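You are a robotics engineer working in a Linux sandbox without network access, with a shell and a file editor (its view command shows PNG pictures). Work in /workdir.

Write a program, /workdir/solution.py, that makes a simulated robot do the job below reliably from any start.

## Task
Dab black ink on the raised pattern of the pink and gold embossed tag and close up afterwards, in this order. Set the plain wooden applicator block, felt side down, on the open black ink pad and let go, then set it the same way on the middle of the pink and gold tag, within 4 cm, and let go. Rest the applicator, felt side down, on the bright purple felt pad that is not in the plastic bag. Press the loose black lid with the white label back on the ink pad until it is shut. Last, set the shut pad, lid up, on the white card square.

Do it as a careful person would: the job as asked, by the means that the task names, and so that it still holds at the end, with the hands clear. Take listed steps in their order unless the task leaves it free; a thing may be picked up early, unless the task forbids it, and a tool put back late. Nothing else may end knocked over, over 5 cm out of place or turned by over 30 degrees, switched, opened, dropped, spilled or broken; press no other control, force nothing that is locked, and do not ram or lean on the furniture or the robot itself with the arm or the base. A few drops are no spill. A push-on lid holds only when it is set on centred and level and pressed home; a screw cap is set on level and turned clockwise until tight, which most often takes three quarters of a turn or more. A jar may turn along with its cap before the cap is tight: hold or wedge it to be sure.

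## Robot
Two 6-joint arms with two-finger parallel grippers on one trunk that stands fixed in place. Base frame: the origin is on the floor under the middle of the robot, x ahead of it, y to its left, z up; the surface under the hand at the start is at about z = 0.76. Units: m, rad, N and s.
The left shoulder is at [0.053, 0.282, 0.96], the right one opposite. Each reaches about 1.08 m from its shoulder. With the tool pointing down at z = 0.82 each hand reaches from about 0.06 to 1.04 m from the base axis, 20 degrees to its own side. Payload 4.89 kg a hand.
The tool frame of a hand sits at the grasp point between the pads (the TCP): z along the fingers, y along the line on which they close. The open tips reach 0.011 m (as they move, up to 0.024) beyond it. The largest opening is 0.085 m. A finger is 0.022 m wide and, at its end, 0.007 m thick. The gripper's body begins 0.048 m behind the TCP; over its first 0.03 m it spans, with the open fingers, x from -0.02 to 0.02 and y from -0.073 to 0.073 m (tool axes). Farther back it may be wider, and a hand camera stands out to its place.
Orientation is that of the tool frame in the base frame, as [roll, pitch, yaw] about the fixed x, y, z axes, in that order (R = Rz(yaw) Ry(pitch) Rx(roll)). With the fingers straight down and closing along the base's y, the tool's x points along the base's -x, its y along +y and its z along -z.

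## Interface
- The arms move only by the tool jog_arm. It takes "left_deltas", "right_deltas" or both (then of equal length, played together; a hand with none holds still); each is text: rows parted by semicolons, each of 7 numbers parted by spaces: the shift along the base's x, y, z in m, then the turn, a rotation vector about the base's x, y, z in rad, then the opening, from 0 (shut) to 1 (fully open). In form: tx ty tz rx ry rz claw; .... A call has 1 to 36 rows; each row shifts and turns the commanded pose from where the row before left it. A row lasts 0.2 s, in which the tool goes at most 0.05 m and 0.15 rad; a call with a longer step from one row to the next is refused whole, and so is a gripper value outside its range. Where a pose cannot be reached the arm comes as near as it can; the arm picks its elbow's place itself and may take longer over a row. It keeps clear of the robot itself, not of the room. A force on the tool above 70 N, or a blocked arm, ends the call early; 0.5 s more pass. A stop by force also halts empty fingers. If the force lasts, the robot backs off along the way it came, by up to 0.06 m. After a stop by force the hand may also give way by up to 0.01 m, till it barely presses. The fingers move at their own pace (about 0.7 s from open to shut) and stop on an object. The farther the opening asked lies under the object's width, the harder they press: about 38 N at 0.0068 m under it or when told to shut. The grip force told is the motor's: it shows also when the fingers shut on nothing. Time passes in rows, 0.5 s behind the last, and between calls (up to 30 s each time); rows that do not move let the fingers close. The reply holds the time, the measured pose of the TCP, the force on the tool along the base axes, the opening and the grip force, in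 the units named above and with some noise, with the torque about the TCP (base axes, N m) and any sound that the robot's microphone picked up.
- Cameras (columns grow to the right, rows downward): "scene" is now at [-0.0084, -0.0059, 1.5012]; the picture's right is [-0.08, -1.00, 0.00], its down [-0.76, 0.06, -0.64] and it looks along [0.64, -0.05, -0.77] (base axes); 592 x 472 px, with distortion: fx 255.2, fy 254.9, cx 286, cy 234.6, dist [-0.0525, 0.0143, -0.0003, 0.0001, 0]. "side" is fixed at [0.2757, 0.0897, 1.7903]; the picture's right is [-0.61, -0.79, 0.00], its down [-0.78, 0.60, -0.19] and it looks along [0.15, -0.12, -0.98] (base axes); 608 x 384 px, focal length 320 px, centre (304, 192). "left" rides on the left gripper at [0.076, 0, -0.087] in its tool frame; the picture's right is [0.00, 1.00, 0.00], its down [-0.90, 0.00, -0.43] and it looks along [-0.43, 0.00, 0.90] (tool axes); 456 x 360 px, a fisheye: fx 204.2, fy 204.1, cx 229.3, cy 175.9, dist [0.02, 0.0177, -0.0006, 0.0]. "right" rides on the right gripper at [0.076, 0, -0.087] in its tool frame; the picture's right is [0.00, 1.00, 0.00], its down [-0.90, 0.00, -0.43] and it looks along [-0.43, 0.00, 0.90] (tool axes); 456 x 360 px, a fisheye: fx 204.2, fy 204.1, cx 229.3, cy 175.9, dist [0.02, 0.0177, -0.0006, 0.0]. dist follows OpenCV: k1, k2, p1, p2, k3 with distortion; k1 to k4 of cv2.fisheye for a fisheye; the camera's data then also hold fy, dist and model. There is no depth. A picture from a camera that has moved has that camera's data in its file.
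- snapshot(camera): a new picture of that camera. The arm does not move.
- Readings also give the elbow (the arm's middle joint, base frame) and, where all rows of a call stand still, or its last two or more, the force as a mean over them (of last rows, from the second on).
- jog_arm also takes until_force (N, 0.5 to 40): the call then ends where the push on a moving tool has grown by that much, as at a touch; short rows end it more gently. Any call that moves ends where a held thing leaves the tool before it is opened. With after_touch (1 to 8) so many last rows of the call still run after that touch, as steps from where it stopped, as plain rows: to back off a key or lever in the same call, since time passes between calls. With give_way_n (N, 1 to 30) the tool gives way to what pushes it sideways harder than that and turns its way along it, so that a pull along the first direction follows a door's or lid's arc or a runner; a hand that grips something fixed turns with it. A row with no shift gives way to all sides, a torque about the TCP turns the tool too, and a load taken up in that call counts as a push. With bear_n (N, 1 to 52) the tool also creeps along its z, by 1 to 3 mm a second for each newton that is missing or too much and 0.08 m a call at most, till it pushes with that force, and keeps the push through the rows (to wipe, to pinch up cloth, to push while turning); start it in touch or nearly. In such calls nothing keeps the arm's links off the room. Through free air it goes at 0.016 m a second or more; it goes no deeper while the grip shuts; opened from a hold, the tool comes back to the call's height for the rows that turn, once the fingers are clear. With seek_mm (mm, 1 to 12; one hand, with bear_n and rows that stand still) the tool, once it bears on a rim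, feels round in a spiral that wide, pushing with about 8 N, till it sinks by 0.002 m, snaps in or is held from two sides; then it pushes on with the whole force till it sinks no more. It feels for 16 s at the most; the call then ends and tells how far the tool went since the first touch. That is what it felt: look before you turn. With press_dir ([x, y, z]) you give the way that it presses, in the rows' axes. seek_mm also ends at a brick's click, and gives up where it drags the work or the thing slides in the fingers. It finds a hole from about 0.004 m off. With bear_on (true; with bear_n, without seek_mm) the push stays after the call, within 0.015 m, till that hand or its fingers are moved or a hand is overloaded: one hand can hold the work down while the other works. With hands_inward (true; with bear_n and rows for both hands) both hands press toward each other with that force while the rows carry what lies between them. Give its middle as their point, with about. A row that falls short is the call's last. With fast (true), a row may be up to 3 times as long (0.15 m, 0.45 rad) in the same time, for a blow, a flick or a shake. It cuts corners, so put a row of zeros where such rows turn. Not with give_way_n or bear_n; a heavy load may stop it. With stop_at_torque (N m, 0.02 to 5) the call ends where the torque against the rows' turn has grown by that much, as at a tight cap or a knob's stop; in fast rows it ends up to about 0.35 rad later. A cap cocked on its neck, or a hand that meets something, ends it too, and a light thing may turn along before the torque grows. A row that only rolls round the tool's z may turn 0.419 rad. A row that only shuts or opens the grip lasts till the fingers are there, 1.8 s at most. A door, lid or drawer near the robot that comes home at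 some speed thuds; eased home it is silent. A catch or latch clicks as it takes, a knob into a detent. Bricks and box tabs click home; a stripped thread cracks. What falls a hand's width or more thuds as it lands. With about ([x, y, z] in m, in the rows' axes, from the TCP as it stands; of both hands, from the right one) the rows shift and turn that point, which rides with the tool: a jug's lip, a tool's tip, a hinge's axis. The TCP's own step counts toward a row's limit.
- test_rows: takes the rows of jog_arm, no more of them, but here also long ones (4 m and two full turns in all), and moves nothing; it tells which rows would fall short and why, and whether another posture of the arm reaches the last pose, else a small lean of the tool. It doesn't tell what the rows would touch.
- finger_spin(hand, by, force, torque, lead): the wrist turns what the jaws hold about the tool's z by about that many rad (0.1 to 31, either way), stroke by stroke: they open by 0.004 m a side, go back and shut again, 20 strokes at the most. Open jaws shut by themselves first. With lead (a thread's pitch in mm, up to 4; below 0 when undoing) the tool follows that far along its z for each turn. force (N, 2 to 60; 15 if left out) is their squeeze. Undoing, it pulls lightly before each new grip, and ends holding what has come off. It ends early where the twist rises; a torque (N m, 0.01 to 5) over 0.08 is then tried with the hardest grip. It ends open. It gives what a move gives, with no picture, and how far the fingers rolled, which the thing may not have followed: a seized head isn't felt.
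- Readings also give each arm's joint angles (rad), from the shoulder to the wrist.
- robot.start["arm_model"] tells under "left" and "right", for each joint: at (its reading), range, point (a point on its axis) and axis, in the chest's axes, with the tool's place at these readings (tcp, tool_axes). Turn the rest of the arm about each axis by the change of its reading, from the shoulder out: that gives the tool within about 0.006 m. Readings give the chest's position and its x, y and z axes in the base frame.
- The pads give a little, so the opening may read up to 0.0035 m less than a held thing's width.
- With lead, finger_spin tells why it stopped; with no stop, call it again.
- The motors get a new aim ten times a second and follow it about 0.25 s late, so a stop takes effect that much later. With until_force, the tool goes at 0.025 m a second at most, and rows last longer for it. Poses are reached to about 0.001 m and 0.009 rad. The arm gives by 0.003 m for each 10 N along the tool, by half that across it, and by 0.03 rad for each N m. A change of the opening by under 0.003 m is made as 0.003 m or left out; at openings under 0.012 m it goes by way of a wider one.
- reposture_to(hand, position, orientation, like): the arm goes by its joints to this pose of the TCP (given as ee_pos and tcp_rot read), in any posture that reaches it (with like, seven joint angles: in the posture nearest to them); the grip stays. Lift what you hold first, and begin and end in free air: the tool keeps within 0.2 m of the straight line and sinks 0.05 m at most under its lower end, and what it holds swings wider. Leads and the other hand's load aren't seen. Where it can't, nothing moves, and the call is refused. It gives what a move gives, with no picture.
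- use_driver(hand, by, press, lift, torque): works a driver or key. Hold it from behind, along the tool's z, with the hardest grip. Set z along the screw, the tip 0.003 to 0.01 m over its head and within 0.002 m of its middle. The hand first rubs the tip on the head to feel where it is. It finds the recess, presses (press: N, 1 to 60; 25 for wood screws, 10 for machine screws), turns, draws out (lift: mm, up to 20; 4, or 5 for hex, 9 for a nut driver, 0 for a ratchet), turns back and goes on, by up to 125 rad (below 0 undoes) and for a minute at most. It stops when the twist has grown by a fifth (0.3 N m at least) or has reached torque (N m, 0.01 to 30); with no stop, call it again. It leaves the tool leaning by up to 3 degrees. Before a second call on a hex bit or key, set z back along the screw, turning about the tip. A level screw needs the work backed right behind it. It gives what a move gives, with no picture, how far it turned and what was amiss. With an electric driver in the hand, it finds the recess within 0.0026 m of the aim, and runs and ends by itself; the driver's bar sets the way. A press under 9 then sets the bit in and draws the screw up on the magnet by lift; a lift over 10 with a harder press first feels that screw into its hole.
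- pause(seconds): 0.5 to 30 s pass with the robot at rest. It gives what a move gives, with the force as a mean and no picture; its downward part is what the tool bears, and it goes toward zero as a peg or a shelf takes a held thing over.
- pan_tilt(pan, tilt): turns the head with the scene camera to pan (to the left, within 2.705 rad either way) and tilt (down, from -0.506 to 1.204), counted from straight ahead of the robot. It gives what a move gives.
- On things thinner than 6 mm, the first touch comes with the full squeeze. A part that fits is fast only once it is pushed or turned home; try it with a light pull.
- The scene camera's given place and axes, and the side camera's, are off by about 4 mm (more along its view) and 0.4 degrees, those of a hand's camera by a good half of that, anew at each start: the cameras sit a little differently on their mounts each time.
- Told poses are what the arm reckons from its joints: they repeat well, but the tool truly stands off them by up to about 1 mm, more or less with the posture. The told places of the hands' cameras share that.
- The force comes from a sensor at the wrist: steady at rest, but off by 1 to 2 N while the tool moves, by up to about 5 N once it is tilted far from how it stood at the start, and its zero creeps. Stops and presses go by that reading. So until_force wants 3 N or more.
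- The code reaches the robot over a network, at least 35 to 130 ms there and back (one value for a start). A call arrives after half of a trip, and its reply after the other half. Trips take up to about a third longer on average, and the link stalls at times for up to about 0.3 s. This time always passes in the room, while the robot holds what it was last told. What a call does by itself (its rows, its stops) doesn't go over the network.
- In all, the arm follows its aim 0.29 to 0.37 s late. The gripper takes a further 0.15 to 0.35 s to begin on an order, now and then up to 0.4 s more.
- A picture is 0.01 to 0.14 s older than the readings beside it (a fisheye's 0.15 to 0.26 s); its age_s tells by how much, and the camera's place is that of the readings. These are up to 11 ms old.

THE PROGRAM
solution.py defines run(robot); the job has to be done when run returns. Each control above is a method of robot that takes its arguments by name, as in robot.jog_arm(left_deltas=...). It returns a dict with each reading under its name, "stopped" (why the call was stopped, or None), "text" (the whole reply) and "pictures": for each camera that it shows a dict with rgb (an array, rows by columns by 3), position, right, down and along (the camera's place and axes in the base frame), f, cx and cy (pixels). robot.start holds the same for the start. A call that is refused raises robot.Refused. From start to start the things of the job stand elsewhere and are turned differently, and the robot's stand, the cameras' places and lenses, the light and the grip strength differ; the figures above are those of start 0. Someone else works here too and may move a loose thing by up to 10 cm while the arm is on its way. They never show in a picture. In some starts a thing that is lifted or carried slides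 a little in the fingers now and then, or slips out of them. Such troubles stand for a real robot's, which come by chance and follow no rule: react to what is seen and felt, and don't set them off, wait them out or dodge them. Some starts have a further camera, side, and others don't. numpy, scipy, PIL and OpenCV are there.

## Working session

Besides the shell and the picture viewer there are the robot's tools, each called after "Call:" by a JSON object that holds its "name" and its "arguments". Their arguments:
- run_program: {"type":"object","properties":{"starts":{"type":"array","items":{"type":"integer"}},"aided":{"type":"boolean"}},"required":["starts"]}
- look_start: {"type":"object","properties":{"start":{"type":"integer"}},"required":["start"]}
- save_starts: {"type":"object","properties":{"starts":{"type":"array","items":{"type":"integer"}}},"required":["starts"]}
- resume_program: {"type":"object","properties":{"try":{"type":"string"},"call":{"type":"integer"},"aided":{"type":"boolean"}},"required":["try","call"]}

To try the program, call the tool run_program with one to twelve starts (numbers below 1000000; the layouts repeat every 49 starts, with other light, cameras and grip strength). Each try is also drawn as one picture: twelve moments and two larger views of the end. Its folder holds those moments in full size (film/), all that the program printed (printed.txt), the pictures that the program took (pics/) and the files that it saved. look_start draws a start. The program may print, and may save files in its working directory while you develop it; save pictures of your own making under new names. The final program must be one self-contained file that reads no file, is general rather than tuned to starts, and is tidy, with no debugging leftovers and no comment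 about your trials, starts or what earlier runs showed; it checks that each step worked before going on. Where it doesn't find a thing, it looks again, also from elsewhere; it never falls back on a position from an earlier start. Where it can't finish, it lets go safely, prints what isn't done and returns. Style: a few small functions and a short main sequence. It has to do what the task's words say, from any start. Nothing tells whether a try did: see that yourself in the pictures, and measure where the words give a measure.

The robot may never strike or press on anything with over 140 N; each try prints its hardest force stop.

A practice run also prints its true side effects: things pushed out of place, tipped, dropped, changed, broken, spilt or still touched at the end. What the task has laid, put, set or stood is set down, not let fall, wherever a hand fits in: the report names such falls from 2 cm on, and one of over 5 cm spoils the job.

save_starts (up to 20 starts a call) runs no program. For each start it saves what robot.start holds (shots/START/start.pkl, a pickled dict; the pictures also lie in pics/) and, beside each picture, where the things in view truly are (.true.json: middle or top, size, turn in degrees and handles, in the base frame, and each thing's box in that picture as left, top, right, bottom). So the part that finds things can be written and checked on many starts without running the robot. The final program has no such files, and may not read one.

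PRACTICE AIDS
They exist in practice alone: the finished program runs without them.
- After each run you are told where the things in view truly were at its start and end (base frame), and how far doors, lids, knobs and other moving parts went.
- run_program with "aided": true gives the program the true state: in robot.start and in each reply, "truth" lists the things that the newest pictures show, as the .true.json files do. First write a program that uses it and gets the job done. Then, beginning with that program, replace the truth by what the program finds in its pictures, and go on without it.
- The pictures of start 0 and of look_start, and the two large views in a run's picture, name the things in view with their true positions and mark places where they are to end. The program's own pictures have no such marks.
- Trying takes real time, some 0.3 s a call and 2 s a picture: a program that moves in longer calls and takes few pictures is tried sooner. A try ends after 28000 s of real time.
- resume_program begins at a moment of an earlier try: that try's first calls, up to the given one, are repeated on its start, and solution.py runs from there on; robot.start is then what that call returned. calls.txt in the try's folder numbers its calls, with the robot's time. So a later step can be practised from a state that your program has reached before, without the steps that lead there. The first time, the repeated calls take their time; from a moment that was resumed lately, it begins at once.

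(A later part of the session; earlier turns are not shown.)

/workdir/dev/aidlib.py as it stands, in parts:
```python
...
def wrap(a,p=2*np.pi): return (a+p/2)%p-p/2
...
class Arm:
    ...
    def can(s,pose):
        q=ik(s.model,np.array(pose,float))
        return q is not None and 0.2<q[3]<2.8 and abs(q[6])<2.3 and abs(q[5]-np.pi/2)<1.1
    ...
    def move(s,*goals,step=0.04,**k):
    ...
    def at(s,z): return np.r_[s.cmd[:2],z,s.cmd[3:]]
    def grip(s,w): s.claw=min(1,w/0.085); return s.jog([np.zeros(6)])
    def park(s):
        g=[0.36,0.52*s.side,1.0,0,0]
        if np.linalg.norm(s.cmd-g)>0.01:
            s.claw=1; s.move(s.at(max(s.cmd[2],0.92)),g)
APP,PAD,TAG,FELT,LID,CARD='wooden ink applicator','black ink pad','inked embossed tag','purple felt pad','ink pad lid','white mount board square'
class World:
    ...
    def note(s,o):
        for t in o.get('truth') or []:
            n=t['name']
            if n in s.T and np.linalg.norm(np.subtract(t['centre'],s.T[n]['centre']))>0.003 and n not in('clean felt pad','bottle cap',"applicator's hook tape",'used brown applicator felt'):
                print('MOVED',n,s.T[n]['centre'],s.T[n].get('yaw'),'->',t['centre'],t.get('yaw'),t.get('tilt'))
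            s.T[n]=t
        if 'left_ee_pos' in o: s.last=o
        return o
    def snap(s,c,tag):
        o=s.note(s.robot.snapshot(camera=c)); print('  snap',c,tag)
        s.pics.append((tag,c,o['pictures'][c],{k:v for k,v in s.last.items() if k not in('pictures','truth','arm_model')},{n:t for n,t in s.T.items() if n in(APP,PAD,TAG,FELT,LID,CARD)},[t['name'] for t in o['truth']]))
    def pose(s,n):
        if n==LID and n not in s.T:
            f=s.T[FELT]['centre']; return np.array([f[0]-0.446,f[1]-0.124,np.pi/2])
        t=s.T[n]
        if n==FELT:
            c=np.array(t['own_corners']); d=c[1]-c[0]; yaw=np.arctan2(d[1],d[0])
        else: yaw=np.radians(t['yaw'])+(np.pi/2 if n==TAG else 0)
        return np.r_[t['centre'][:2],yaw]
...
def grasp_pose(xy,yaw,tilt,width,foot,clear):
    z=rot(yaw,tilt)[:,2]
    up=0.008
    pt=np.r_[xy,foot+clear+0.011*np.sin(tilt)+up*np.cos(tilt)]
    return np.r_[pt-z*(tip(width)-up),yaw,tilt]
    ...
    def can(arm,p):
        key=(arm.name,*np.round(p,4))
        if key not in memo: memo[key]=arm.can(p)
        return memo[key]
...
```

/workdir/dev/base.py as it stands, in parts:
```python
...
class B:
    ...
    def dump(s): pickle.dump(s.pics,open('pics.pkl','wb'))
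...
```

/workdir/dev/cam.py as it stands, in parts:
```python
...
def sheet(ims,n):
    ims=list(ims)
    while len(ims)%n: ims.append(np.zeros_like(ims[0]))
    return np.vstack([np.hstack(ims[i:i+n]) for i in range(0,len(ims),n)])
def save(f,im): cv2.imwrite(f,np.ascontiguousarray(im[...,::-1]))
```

Call:
{"name": "run_program", "arguments": {"starts": [2,0,47], "aided": true}}

```text
start 2: the program ran to its end; ended at 28 s after 23 calls; force stops 0; side effects: craft sheet was pushed out of place; applicator is still touched; picture: runs/008_start2/film.png
truly, at the start (base frame, m): wooden ink applicator middle [0.702, 0.139, 0.773], turned 78.0 degrees; black ink pad middle [0.613, -0.16, 0.768], turned -141.0 degrees; inked embossed tag middle [0.31, 0.179, 0.761], turned -153.0 degrees; purple felt pad middle [0.866, 0.124, 0.761], its own corners [[0.841, 0.131, 0.761], [0.866, 0.103, 0.761], [0.886, 0.113, 0.761], [0.868, 0.147, 0.761]], 100% lying open; white mount board square middle [0.447, -0.208, 0.761], turned -172.0 degrees; press lever middle [0.818, -0.385, 0.997], turned to -0.0 degrees (shut 0.0, open 80.0); upper die middle [0.762, -0.385, 0.848], slid to -0.0 (shut 0.0, open 0.038); fluted lid middle [0.621, 0.339, 0.78], turned -120.0 degrees; embossing powder jar middle [0.621, 0.339, 0.771], turned -120.0 degrees; embossing press middle [0.77, -0.385, 0.837], turned -90.0 degrees; stained craft sheet middle [0.698, 0.125, 0.761], its own corners [[0.552, 0.226, 0.76], [0.566, 0.006, 0.76], [0.844, 0.024, 0.76], [0.83, 0.244, 0.76]], 100% lying open; ink pad lid middle [0.42, 0.0, 0.766], turned -90.0 degrees; smooth foil tag middle [0.78, -0.211, 0.761], turned -94.0 degrees; green felt pad middle [0.744, 0.335, 0.77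], its own corners [[0.723, 0.345, 0.766], [0.739, 0.313, 0.771], [0.764, 0.323, 0.774], [0.751, 0.357, 0.77]], 100% lying open; speckled grey felt pad middle [0.776, 0.245, 0.762], its own corners [[0.753, 0.261, 0.761], [0.754, 0.232, 0.762], [0.798, 0.23, 0.762], [0.798, 0.258, 0.761]], 100% lying open; clean felt pad middle [0.745, 0.327, 0.763], its own corners [[0.735, 0.348, 0.762], [0.721, 0.326, 0.764], [0.755, 0.307, 0.765], [0.77, 0.328, 0.762]], 100% lying open
truly, at the end (base frame, m): wooden ink applicator middle [0.702, 0.139, 0.913], turned 78.0 degrees; black ink pad middle [0.613, -0.16, 0.768], turned -141.0 degrees; inked embossed tag middle [0.31, 0.179, 0.761], turned -153.0 degrees; purple felt pad middle [0.866, 0.124, 0.761], its own corners [[0.841, 0.131, 0.761], [0.866, 0.103, 0.761], [0.886, 0.113, 0.761], [0.868, 0.147, 0.761]], 100% lying open; white mount board square middle [0.447, -0.208, 0.761], turned -172.0 degrees; stained craft sheet middle [0.7, 0.127, 0.859], its own corners [[0.618, 0.231, 0.796], [0.629, 0.01, 0.797], [0.781, 0.029, 0.791], [0.781, 0.248, 0.817]], 59% lying open; embossed silver tag middle [0.755, -0.099, 0.761], turned -82.0 degrees; ink pad lid middle [0.42, 0.0, 0.766], turned -90.0 degrees; black felt pad middle [0.786, 0.209, 0.761], its own corners [[0.766, 0.222, 0.761], [0.768, 0.194, 0.761], [0.805, 0.194, 0.761], [0.808, 0.225, 0.761]], 100% lying open; speckled grey felt pad middle [0.766, 0.241, 0.762], its own corners [[0.744, 0.259, 0.761], [0.743, 0.229, 0.762], [0.786, 0.224, 0.764], [0.789, 0.252, 0.762]], 100% lying open; bottle cap middle [0.861, 0.239, 0.814], turned -86.0 degrees; blue ink bottle middle [0.861, 0.239, 0.792], turned -86.0 degrees; smooth foil tag middle [0.78, -0.211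, 0.761], turned -94.0 degrees; bottle cap middle [0.892, 0.239, 0.814], turned 60.0 degrees; bottle cap middle [0.905, 0.211, 0.814], turned 158.0 degrees; bottle cap middle [0.921, 0.184, 0.814], turned -70.0 degrees
truly, parts that move: press lever turns from 0 (shut) to 80 (open) degrees: -0 at the start, -0 to -0 on the way, -0 at the end; upper die slides from 0 (shut) to 38 (open) mm: -0 at the start, -0 to -0 on the way, -0 at the end
 -> 22.0 [0.7012, 0.1387, 0.8232] [-1.022e+02  1.000e-01] [-0.1, -0.4, -0.1] 0.036 33.1 []
  snap right 0.035
SHEET ([0.698, 0.126, 0.778], 0.8, [[0.558, 0.227, 0.76], [0.572, 0.007, 0.76], [0.839, 0.025, 0.76], [0.822, 0.245, 0.76]])
MOVED wooden ink applicator [0.701, 0.139, 0.808] 78.0 -> [0.701, 0.139, 0.824] 78.0 0
MOVED stained craft sheet [0.698, 0.126, 0.778] None -> [0.697, 0.126, 0.788] None None
MOVED black felt pad [0.789, 0.209, 0.769] None -> [0.785, 0.209, 0.776] None None
MOVED speckled grey felt pad [0.771, 0.245, 0.772] None -> [0.772, 0.247, 0.777] None None
  l 2 {} -> 23.3 [0.7007, 0.1387, 0.8383] [-1.022e+02  1.000e-01] [0.2, -0.5, -0.9] 0.036 32.7 []
  snap right 0.05
SHEET ([0.697, 0.126, 0.788], 0.816, [[0.563, 0.228, 0.76], [0.577, 0.007, 0.76], [0.833, 0.025, 0.76], [0.815, 0.245, 0.76]])
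MOVED wooden ink applicator [0.701, 0.139, 0.824] 78.0 -> [0.701, 0.139, 0.843] 78.0 0
MOVED stained craft sheet [0.697, 0.126, 0.788] None -> [0.698, 0.126, 0.801] None None
MOVED black felt pad [0.785, 0.209, 0.776] None -> [0.791, 0.21, 0.775] None None
MOVED speckled grey felt pad [0.772, 0.247, 0.777] None -> [0.77, 0.25, 0.775] None None
  l 2 {} -> 24.6 [0.701, 0.1386, 0.8582] [-1.021e+02  1.000e-01] [-0.1, 0.0, -1.3] 0.036 32.4 []
  snap right 0.07
SHEET ([0.698, 0.126, 0.801], 0.837, [[0.576, 0.228, 0.76], [0.589, 0.008, 0.76], [0.822, 0.025, 0.76], [0.801, 0.245, 0.76]])
MOVED wooden ink applicator [0.701, 0.139, 0.844] 78.0 -> [0.701, 0.139, 0.873] 78.0 0
MOVED stained craft sheet [0.698, 0.126, 0.801] None -> [0.698, 0.127, 0.82] None None
MOVED black felt pad [0.791, 0.21, 0.775] None -> [0.788, 0.208, 0.77] None None
  l 4 {} -> 26.3 [0.701, 0.1386, 0.8883] [-1.021e+02  1.000e-01] [0.3, -0.5, -0.6] 0.036 32.5 []
  snap right 0.1
SHEET ([0.698, 0.127, 0.82], 0.867, [[0.609, 0.231, 0.76], [0.622, 0.011, 0.76], [0.791, 0.026, 0.76], [0.768, 0.245, 0.768]])
MOVED wooden ink applicator [0.701, 0.139, 0.873] 78.0 -> [0.701, 0.139, 0.913] 78.0 0
MOVED stained craft sheet [0.698, 0.127, 0.82] None -> [0.7, 0.127, 0.859] None None
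MOVED black felt pad [0.788, 0.208, 0.769] None -> [0.786, 0.209, 0.761] None None
MOVED speckled grey felt pad [0.768, 0.251, 0.775] None -> [0.766, 0.241, 0.762] None None
  l 5 {} -> 28.2 [0.7013, 0.1385, 0.9283] [-1.022e+02  1.000e-01] [0.0, 0.4, -1.3] 0.036 32.7 []
  snap right 0.14
SHEET ([0.7, 0.127, 0.859], 0.907, [[0.617, 0.231, 0.796], [0.629, 0.01, 0.797], [0.781, 0.029, 0.792], [0.781, 0.248, 0.817]])

start 0: the program ran to its end; ended at 26 s after 23 calls; force stops 0; side effects: craft sheet was pushed out of place; applicator is still touched; picture: runs/008_start0/film.png
truly, at the start (base frame, m): wooden ink applicator middle [0.812, 0.012, 0.773], turned 178.0 degrees; black ink pad middle [0.627, -0.2, 0.768], turned 170.0 degrees; inked embossed tag middle [0.319, 0.15, 0.761], turned 138.0 degrees; purple felt pad middle [0.866, 0.124, 0.761], its own corners [[0.841, 0.131, 0.761], [0.866, 0.103, 0.761], [0.886, 0.113, 0.761], [0.868, 0.147, 0.761]], 100% lying open; white mount board square middle [0.389, -0.217, 0.761], turned -55.0 degrees; fluted lid middle [0.621, 0.339, 0.78], turned -120.0 degrees; embossing powder jar middle [0.621, 0.339, 0.771], turned -120.0 degrees; press lever middle [0.818, -0.385, 0.997], turned to -0.0 degrees (shut 0.0, open 80.0); upper die middle [0.762, -0.385, 0.848], slid to -0.0 (shut 0.0, open 0.038); green felt pad middle [0.744, 0.335, 0.77], its own corners [[0.723, 0.345, 0.766], [0.739, 0.313, 0.771], [0.764, 0.323, 0.774], [0.751, 0.357, 0.77]], 100% lying open; foil tape roll middle [0.706, 0.397, 0.768], turned -90.0 degrees; tan felt pad middle [0.74, 0.337, 0.767], its own corners [[0.722, 0.353, 0.763], [0.734, 0.316, 0.768], [0.757, 0.323, 0.771], [0.749, 0.359, 0.766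]], 100% lying open; stained craft sheet middle [0.698, 0.125, 0.76], its own corners [[0.552, 0.226, 0.76], [0.566, 0.006, 0.76], [0.844, 0.024, 0.763], [0.83, 0.244, 0.76]], 100% lying open; clean felt pad middle [0.745, 0.327, 0.763], its own corners [[0.735, 0.348, 0.762], [0.721, 0.326, 0.764], [0.755, 0.307, 0.765], [0.77, 0.328, 0.762]], 100% lying open; clean felt pad middle [0.752, 0.329, 0.767], its own corners [[0.742, 0.343, 0.764], [0.739, 0.314, 0.766], [0.762, 0.314, 0.769], [0.767, 0.344, 0.769]], 100% lying open; magenta felt pad middle [0.757, 0.359, 0.765], its own corners [[0.748, 0.372, 0.762], [0.735, 0.352, 0.762], [0.767, 0.344, 0.767], [0.779, 0.367, 0.768]], 100% lying open
truly, at the end (base frame, m): wooden ink applicator middle [0.812, 0.012, 0.913], turned 178.0 degrees; black ink pad middle [0.627, -0.2, 0.768], turned 170.0 degrees; inked embossed tag middle [0.319, 0.15, 0.761], turned 138.0 degrees; purple felt pad middle [0.866, 0.124, 0.761], its own corners [[0.841, 0.131, 0.761], [0.866, 0.103, 0.761], [0.886, 0.113, 0.761], [0.868, 0.147, 0.761]], 100% lying open; white mount board square middle [0.389, -0.217, 0.761], turned -55.0 degrees; smooth foil tag middle [0.78, -0.211, 0.761], turned -94.0 degrees; embossed silver tag middle [0.755, -0.099, 0.761], turned -82.0 degrees; stained craft sheet middle [0.73, 0.083, 0.797], its own corners [[0.589, 0.168, 0.76], [0.605, -0.045, 0.795], [0.844, 0.023, 0.903], [0.865, 0.197, 0.774]], 81% lying open; upper die middle [0.762, -0.385, 0.848], slid to -0.0 (shut 0.0, open 0.038); embossing press middle [0.77, -0.385, 0.837], turned -90.0 degrees; black felt pad middle [0.825, 0.167, 0.777], its own corners [[0.806, 0.179, 0.765], [0.806, 0.153, 0.777], [0.84, 0.154, 0.789], [0.847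, 0.182, 0.776]], 100% lying open; bottle cap middle [0.921, 0.184, 0.814], turned -70.0 degrees; bottle cap middle [0.905, 0.211, 0.814], turned 158.0 degrees; green ink bottle middle [0.921, 0.184, 0.792], turned -70.0 degrees; bottle cap middle [0.861, 0.239, 0.814], turned -86.0 degrees; grey ink bottle middle [0.905, 0.211, 0.792], turned 158.0 degrees
truly, parts that move: press lever turns from 0 (shut) to 80 (open) degrees: -0 at the start, -0 to -0 on the way, -0 at the end; upper die slides from 0 (shut) to 38 (open) mm: -0 at the start, -0 to -0 on the way, -0 at the end
0.699, 0.124, 0.762], 0.783, [[0.553, 0.225, 0.76], [0.567, 0.005, 0.76], [0.844, 0.025, 0.783], [0.831, 0.243, 0.76]])
MOVED wooden ink applicator [0.812, 0.012, 0.793] 178.0 -> [0.812, 0.012, 0.808] 178.0 0
MOVED stained craft sheet [0.699, 0.124, 0.762] None -> [0.701, 0.121, 0.764] None None
  l 2 {} -> 20.4 [0.8123, 0.0122, 0.8225] [-1.9 -0.1] [0.2, 0.2, -0.6] 0.036 37.5 []
  snap right 0.035
SHEET ([0.701, 0.121, 0.764], 0.798, [[0.555, 0.222, 0.76], [0.57, 0.002, 0.761], [0.844, 0.025, 0.798], [0.834, 0.24, 0.76]])
MOVED wooden ink applicator [0.812, 0.012, 0.808] 178.0 -> [0.812, 0.012, 0.824] 178.0 0
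MOVED stained craft sheet [0.701, 0.121, 0.764] None -> [0.704, 0.118, 0.767] None None
MOVED black felt pad [0.796, 0.206, 0.762] None -> [0.799, 0.202, 0.762] None None
  l 2 {} -> 21.6 [0.8122, 0.0124, 0.8376] [-1.9 -0.1] [0.1, -0.4, -0.4] 0.036 37.7 []
  snap right 0.05
SHEET ([0.704, 0.118, 0.767], 0.813, [[0.558, 0.217, 0.76], [0.573, -0.003, 0.763], [0.844, 0.024, 0.813], [0.837, 0.236, 0.76]])
MOVED wooden ink applicator [0.812, 0.012, 0.824] 178.0 -> [0.812, 0.012, 0.843] 178.0 0
MOVED stained craft sheet [0.704, 0.118, 0.767] None -> [0.709, 0.112, 0.772] None None
MOVED black felt pad [0.799, 0.202, 0.762] None -> [0.804, 0.196, 0.762] None None
  l 2 {} -> 22.7 [0.8123, 0.0122, 0.8571] [-1.9 -0.1] [0.6, -0.2, -0.7] 0.036 37.8 []
  snap right 0.07
SHEET ([0.709, 0.112, 0.772], 0.833, [[0.563, 0.209, 0.76], [0.579, -0.01, 0.766], [0.844, 0.024, 0.833], [0.842, 0.229, 0.76]])
MOVED wooden ink applicator [0.812, 0.012, 0.843] 178.0 -> [0.812, 0.012, 0.873] 178.0 0
MOVED stained craft sheet [0.709, 0.112, 0.772] None -> [0.717, 0.101, 0.781] None None
MOVED black felt pad [0.804, 0.196, 0.762] None -> [0.813, 0.183, 0.766] None None
  l 4 {} -> 24.2 [0.812, 0.0125, 0.8875] [-1.9 -0.1] [0.5, -0.3, -0.3] 0.036 37.3 []
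  snap right 0.1
SHEET ([0.717, 0.101, 0.781], 0.863, [[0.573, 0.195, 0.76], [0.589, -0.023, 0.775], [0.844, 0.024, 0.863], [0.851, 0.217, 0.763]])
MOVED wooden ink applicator [0.812, 0.012, 0.873] 178.0 -> [0.812, 0.012, 0.913] 178.0 0
MOVED stained craft sheet [0.717, 0.101, 0.781] None -> [0.73, 0.083, 0.797] None None
MOVED black felt pad [0.813, 0.183, 0.766] None -> [0.825, 0.167, 0.776] None None
  l 5 {} -> 25.9 [0.812, 0.0123, 0.9272] [-1.9 -0.1] [0.4, -0.1, -0.5] 0.036 37.8 []
  snap right 0.14
SHEET ([0.73, 0.083, 0.797], 0.903, [[0.589, 0.168, 0.76], [0.605, -0.045, 0.795], [0.844, 0.023, 0.903], [0.865, 0.197, 0.774]])

start 47: the program ran to its end; ended at 28 s after 23 calls; force stops 0; side effects: craft sheet was pushed out of place; applicator is still touched; craft sheet is still touched; picture: runs/008_start47/film.png
truly, at the start (base frame, m): wooden ink applicator middle [0.814, 0.044, 0.773], turned -13.0 degrees; black ink pad middle [0.608, -0.238, 0.768], turned 65.0 degrees; inked embossed tag middle [0.483, 0.259, 0.761], turned -6.0 degrees; purple felt pad middle [0.966, 0.074, 0.761], its own corners [[0.941, 0.081, 0.761], [0.966, 0.053, 0.761], [0.986, 0.063, 0.761], [0.968, 0.097, 0.761]], 100% lying open; white mount board square middle [0.423, -0.149, 0.761], turned 0.0 degrees; fluted lid middle [0.721, 0.289, 0.78], turned -120.0 degrees; embossing powder jar middle [0.721, 0.289, 0.771], turned -120.0 degrees; ink pad lid middle [0.52, -0.05, 0.766], turned -90.0 degrees; foil tape roll middle [0.806, 0.347, 0.768], turned -90.0 degrees; green felt pad middle [0.844, 0.285, 0.77], its own corners [[0.823, 0.295, 0.766], [0.839, 0.263, 0.771], [0.863, 0.273, 0.774], [0.851, 0.307, 0.77]], 100% lying open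; tan felt pad middle [0.84, 0.287, 0.767], its own corners [[0.822, 0.303, 0.763], [0.834, 0.266, 0.768], [0.857, 0.273, 0.771], [0.849, 0.309, 0.766]], 100% lying open; clean felt pad middle [0.845, 0.277, 0.763], its own corners [[0.835, 0.298, 0.762], [0.821, 0.276, 0.764], [0.855, 0.256, 0.765], [0.87, 0.278, 0.762]], 100% lying open; clean felt pad middle [0.852, 0.279, 0.767], its own corners [[0.842, 0.293, 0.764], [0.839, 0.264, 0.766], [0.862, 0.264, 0.769], [0.867, 0.294, 0.769]], 100% lying open; stained craft sheet middle [0.798, 0.075, 0.761], its own corners [[0.652, 0.176, 0.76], [0.666, -0.044, 0.76], [0.944, -0.026, 0.76], [0.93, 0.194, 0.76]], 100% lying open; magenta felt pad middle [0.857, 0.309, 0.765], its own corners [[0.848, 0.322, 0.762], [0.835, 0.302, 0.762], [0.867, 0.294, 0.767], [0.879, 0.316, 0.768]], 100% lying open; speckled grey felt pad middle [0.876, 0.195, 0.762], its own corners [[0.853, 0.211, 0.761], [0.854, 0.182, 0.762], [0.898, 0.179, 0.762], [0.898, 0.208, 0.761]], 100% lying open
truly, at the end (base frame, m): wooden ink applicator middle [0.814, 0.044, 0.913], turned -13.0 degrees; black ink pad middle [0.608, -0.238, 0.768], turned 65.0 degrees; inked embossed tag middle [0.483, 0.259, 0.761], turned -6.0 degrees; purple felt pad middle [0.966, 0.074, 0.761], its own corners [[0.941, 0.081, 0.761], [0.966, 0.053, 0.761], [0.986, 0.063, 0.761], [0.968, 0.097, 0.761]], 100% lying open; white mount board square middle [0.423, -0.149, 0.761], turned 0.0 degrees; stained craft sheet middle [0.799, 0.074, 0.865], its own corners [[0.674, 0.185, 0.848], [0.727, -0.018, 0.781], [0.933, -0.033, 0.869], [0.872, 0.156, 0.774]], 70% lying open; embossed silver tag middle [0.855, -0.149, 0.761], turned -82.0 degrees; black felt pad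 middle [0.883, 0.146, 0.761], its own corners [[0.862, 0.16, 0.761], [0.864, 0.132, 0.761], [0.901, 0.131, 0.761], [0.904, 0.162, 0.761]], 100% lying open; smooth foil tag middle [0.88, -0.261, 0.761], turned -94.0 degrees; ink pad lid middle [0.52, -0.05, 0.766], turned -90.0 degrees; speckled grey felt pad middle [0.867, 0.193, 0.761], its own corners [[0.848, 0.214, 0.761], [0.842, 0.185, 0.761], [0.885, 0.173, 0.761], [0.892, 0.201, 0.761]], 100% lying open; bottle cap middle [0.961, 0.189, 0.814], turned -86.0 degrees; bottle cap middle [1.005, 0.161, 0.814], turned 158.0 degrees; blue ink bottle middle [0.961, 0.189, 0.792], turned -86.0 degrees; bottle cap middle [1.021, 0.134, 0.814], turned -70.0 degrees; bottle cap middle [0.992, 0.189, 0.814], turned 60.0 degrees
truly, parts that move: upper die slides from 0 (shut) to 38 (open) mm: -0 at the start, -0 to -0 on the way, -0 at the end; press lever turns from 0 (shut) to 80 (open) degrees: -0 at the start, -0 to -0 on the way, -0 at the end
6, 0.763] None None
  l 2 {} -> 21.9 [0.8141, 0.0442, 0.821] [-12.8   0. ] [-0.2, 0.4, -0.9] 0.036 21.6 []
  snap right 0.035
SHEET ([0.798, 0.074, 0.779], 0.798, [[0.656, 0.175, 0.761], [0.672, -0.045, 0.76], [0.944, -0.025, 0.787], [0.924, 0.191, 0.76]])
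MOVED wooden ink applicator [0.814, 0.044, 0.808] -13.0 -> [0.814, 0.044, 0.823] -13.0 0
MOVED stained craft sheet [0.798, 0.074, 0.779] None -> [0.798, 0.074, 0.789] None None
MOVED black felt pad [0.889, 0.156, 0.763] None -> [0.886, 0.153, 0.766] None None
  l 2 {} -> 23.2 [0.814, 0.0442, 0.8361] [-12.8   0. ] [-0.1, 0.0, -0.3] 0.036 21.6 []
  snap right 0.05
SHEET ([0.798, 0.074, 0.79], 0.814, [[0.661, 0.176, 0.763], [0.677, -0.044, 0.76], [0.943, -0.026, 0.799], [0.921, 0.188, 0.76]])
MOVED wooden ink applicator [0.814, 0.044, 0.823] -13.0 -> [0.814, 0.044, 0.843] -13.0 0
MOVED stained craft sheet [0.798, 0.074, 0.79] None -> [0.799, 0.073, 0.804] None None
MOVED black felt pad [0.886, 0.153, 0.767] None -> [0.882, 0.15, 0.774] None None
MOVED speckled grey felt pad [0.871, 0.193, 0.764] None -> [0.872, 0.193, 0.767] None None
  l 2 {} -> 24.4 [0.8137, 0.0442, 0.8565] [-12.8   0. ] [-0.3, 0.2, -0.4] 0.036 21.6 []
  snap right 0.07
SHEET ([0.8, 0.073, 0.804], 0.835, [[0.676, 0.176, 0.76], [0.692, -0.044, 0.76], [0.942, -0.027, 0.816], [0.915, 0.183, 0.76]])
MOVED wooden ink applicator [0.814, 0.044, 0.843] -13.0 -> [0.814, 0.044, 0.873] -13.0 0
MOVED stained craft sheet [0.8, 0.073, 0.804] None -> [0.797, 0.073, 0.831] None None
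MOVED black felt pad [0.882, 0.15, 0.774] None -> [0.879, 0.147, 0.781] None None
MOVED speckled grey felt pad [0.872, 0.193, 0.767] None -> [0.867, 0.193, 0.761] None None
  l 4 {} -> 26.0 [0.8138, 0.0441, 0.8868] [-12.8   0. ] [0.2, -0.1, -0.8] 0.036 21.8 []
MOVED black felt pad [0.879, 0.147, 0.781] None -> [0.881, 0.149, 0.782] None None
  snap right 0.1
SHEET ([0.798, 0.074, 0.831], 0.866, [[0.661, 0.18, 0.826], [0.702, -0.026, 0.76], [0.936, -0.031, 0.834], [0.899, 0.173, 0.76]])
MOVED wooden ink applicator [0.814, 0.044, 0.873] -13.0 -> [0.814, 0.044, 0.913] -13.0 0
MOVED stained craft sheet [0.798, 0.074, 0.831] None -> [0.799, 0.074, 0.867] None None
MOVED black felt pad [0.881, 0.149, 0.782] None -> [0.883, 0.146, 0.761] None None
  l 5 {} -> 27.8 [0.8138, 0.0442, 0.9263] [-12.8   0.1] [0.0, -0.2, -0.6] 0.036 22.0 []
  snap right 0.14
SHEET ([0.799, 0.074, 0.865], 0.905, [[0.673, 0.185, 0.849], [0.726, -0.019, 0.782], [0.933, -0.033, 0.869], [0.873, 0.157, 0.775]])
```

```bash
cd /workdir/dev; python3 -c "
from cam import *; import pickle
ims=[]
for s in (2,0,47):
  P=pickle.load(open(f'../runs/008_start{s}/pics.pkl','rb'))
  for p in [P[1],P[3],P[4],P[6]]:
    im=cv2.resize(p[2]['rgb'][110:290,130:330],None,fx=2,fy=2,interpolation=cv2.INTER_CUBIC); cv2.putText(im,p[0],(5,20),0,0.6,(0,255,0),2); ims.append(im)
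save('a.png',sheet(ims,4))
"
```

```text
(no output)
```

View /workdir/dev/a.png

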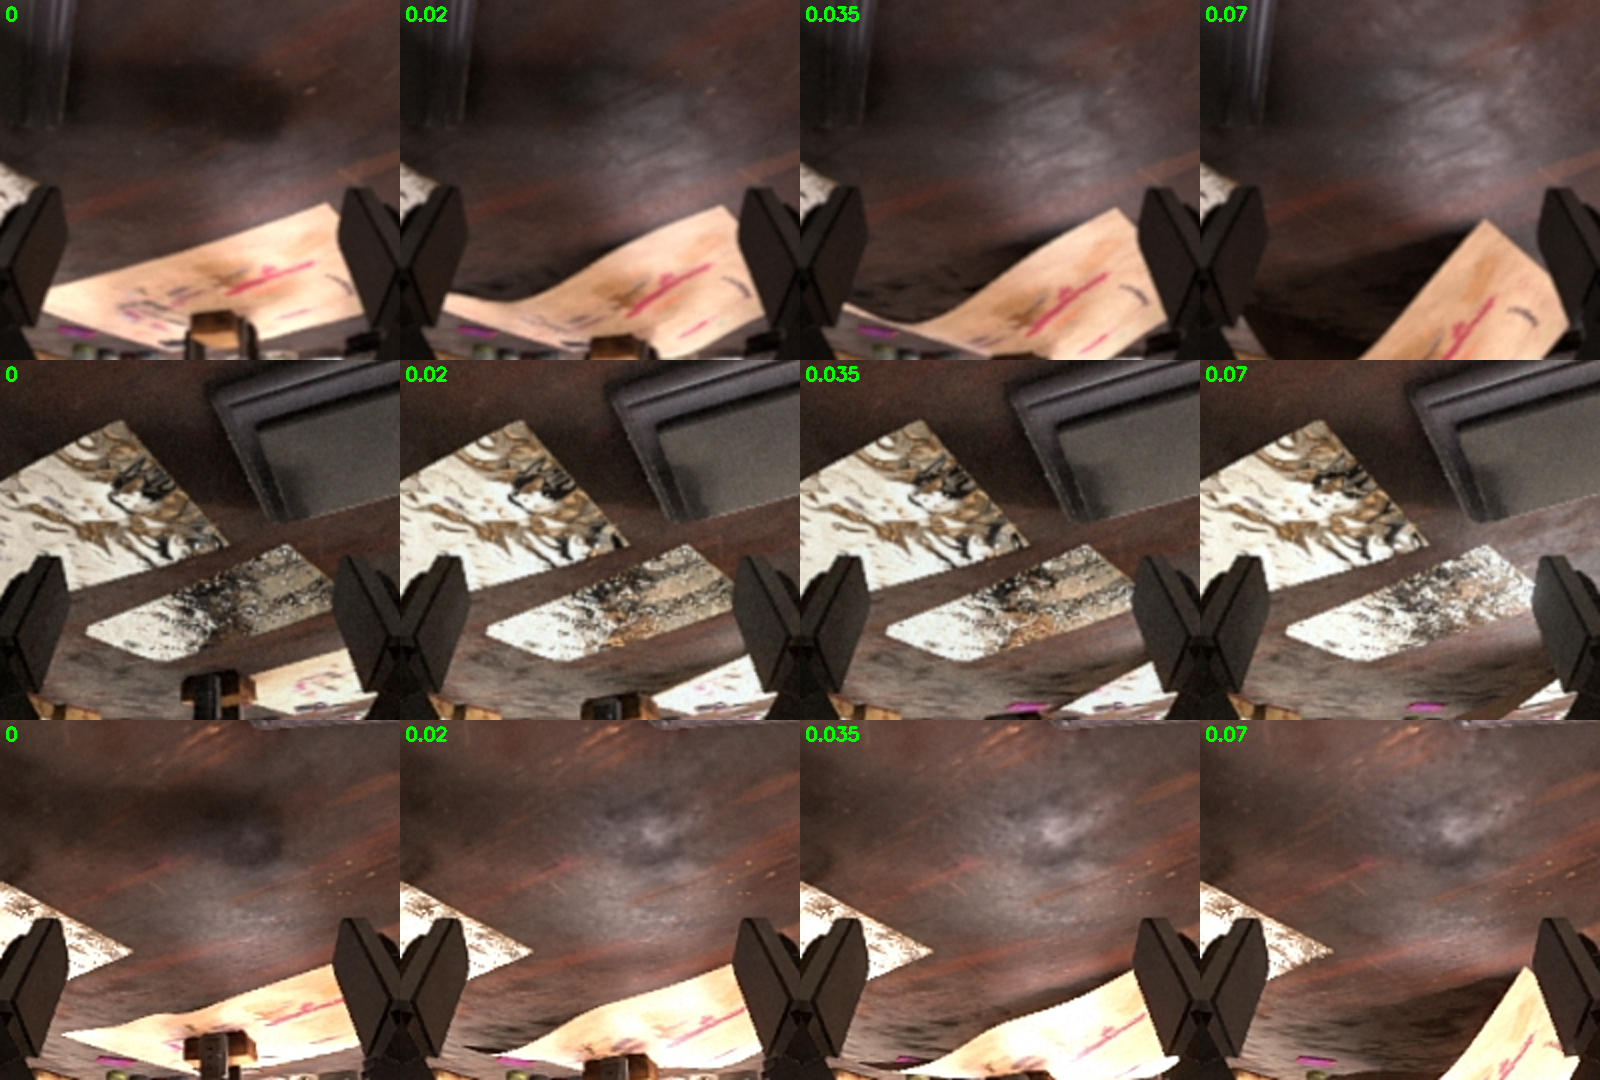

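```bash
cd /workdir; python3 - <<'E'
s=open('/workdir/dev/aidlib.py').read()
s+='''
def run(robot):
    w=World(robot)
    for a in w.arms: a.park()
    w.note(robot.pan_tilt(pan=0.0,tilt=0.85)); w.snap('scene','s')
    def sh():
        t=w.T.get('stained craft sheet'); print('SHEET',t and (t['centre'],t['top_z'],t['own_corners']), w.T.get('used brown applicator felt',{}).get('centre'),w.last['left_wrist_force'],w.last['right_wrist_force'])
    L,R=w.arms; p=w.pose(APP)
    f=w.T[FELT]['centre']; dx,dy=f[0]-0.866,f[1]-0.124
    if p[1]-dy>0.125: lift,pin=L,R
    else: lift,pin=R,L
    q=p[:2]+[0,0.095*pin.side]
    yaw=wrap(p[2]+0.5*lift.side,np.pi)-0.5*lift.side
    a=grasp_pose(p[:2],yaw,0,0.036,0.76,0.005)
    for t in np.arange(0,0.7,0.09):
        a=grasp_pose(p[:2],yaw,t,0.036,0.76,0.005)
        if lift.can(a): break
    g=grasp_pose(q,-pin.side*np.radians(65),0.5,0.0,0.76,0.0)
    print(a,g,pin.can(g))
    pin.claw=0; pin.move(np.r_[g[:2],0.88,g[3:]],g+[0,0,.012,0,0]); pin.move(g-[0,0,.01,0,0],step=0.002,until_force=4)
    pin.move(pin.at(pin.cmd[2]-0.004),step=0.002)
    lift.claw=0.62; lift.move(np.r_[a[:2],0.88,a[3:]],a+[0,0,.02,0,0]); lift.move(a,step=0.01); lift.grip(0); w.snap('scene','0'); sh()
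    for dz in (0.01,0.02,0.03,0.04):
        lift.move(lift.at(a[2]+dz),step=0.01); w.snap('scene',str(dz)); sh()
    b=lift.cmd.copy()
    for d in (0.01,0.02,0.03,0.05,0.07,0.1,0.14):
        lift.move(b+[0,d*lift.side,0,0,0],step=0.01); w.snap('scene',str(d)); sh()
    w.snap(lift.name,'e'); w.snap(pin.name,'e')
    pickle.dump(w.pics,open('pics.pkl','wb'))
'''
open('/workdir/solution.py','w').write(s)
E
```

```text
(no output)
```

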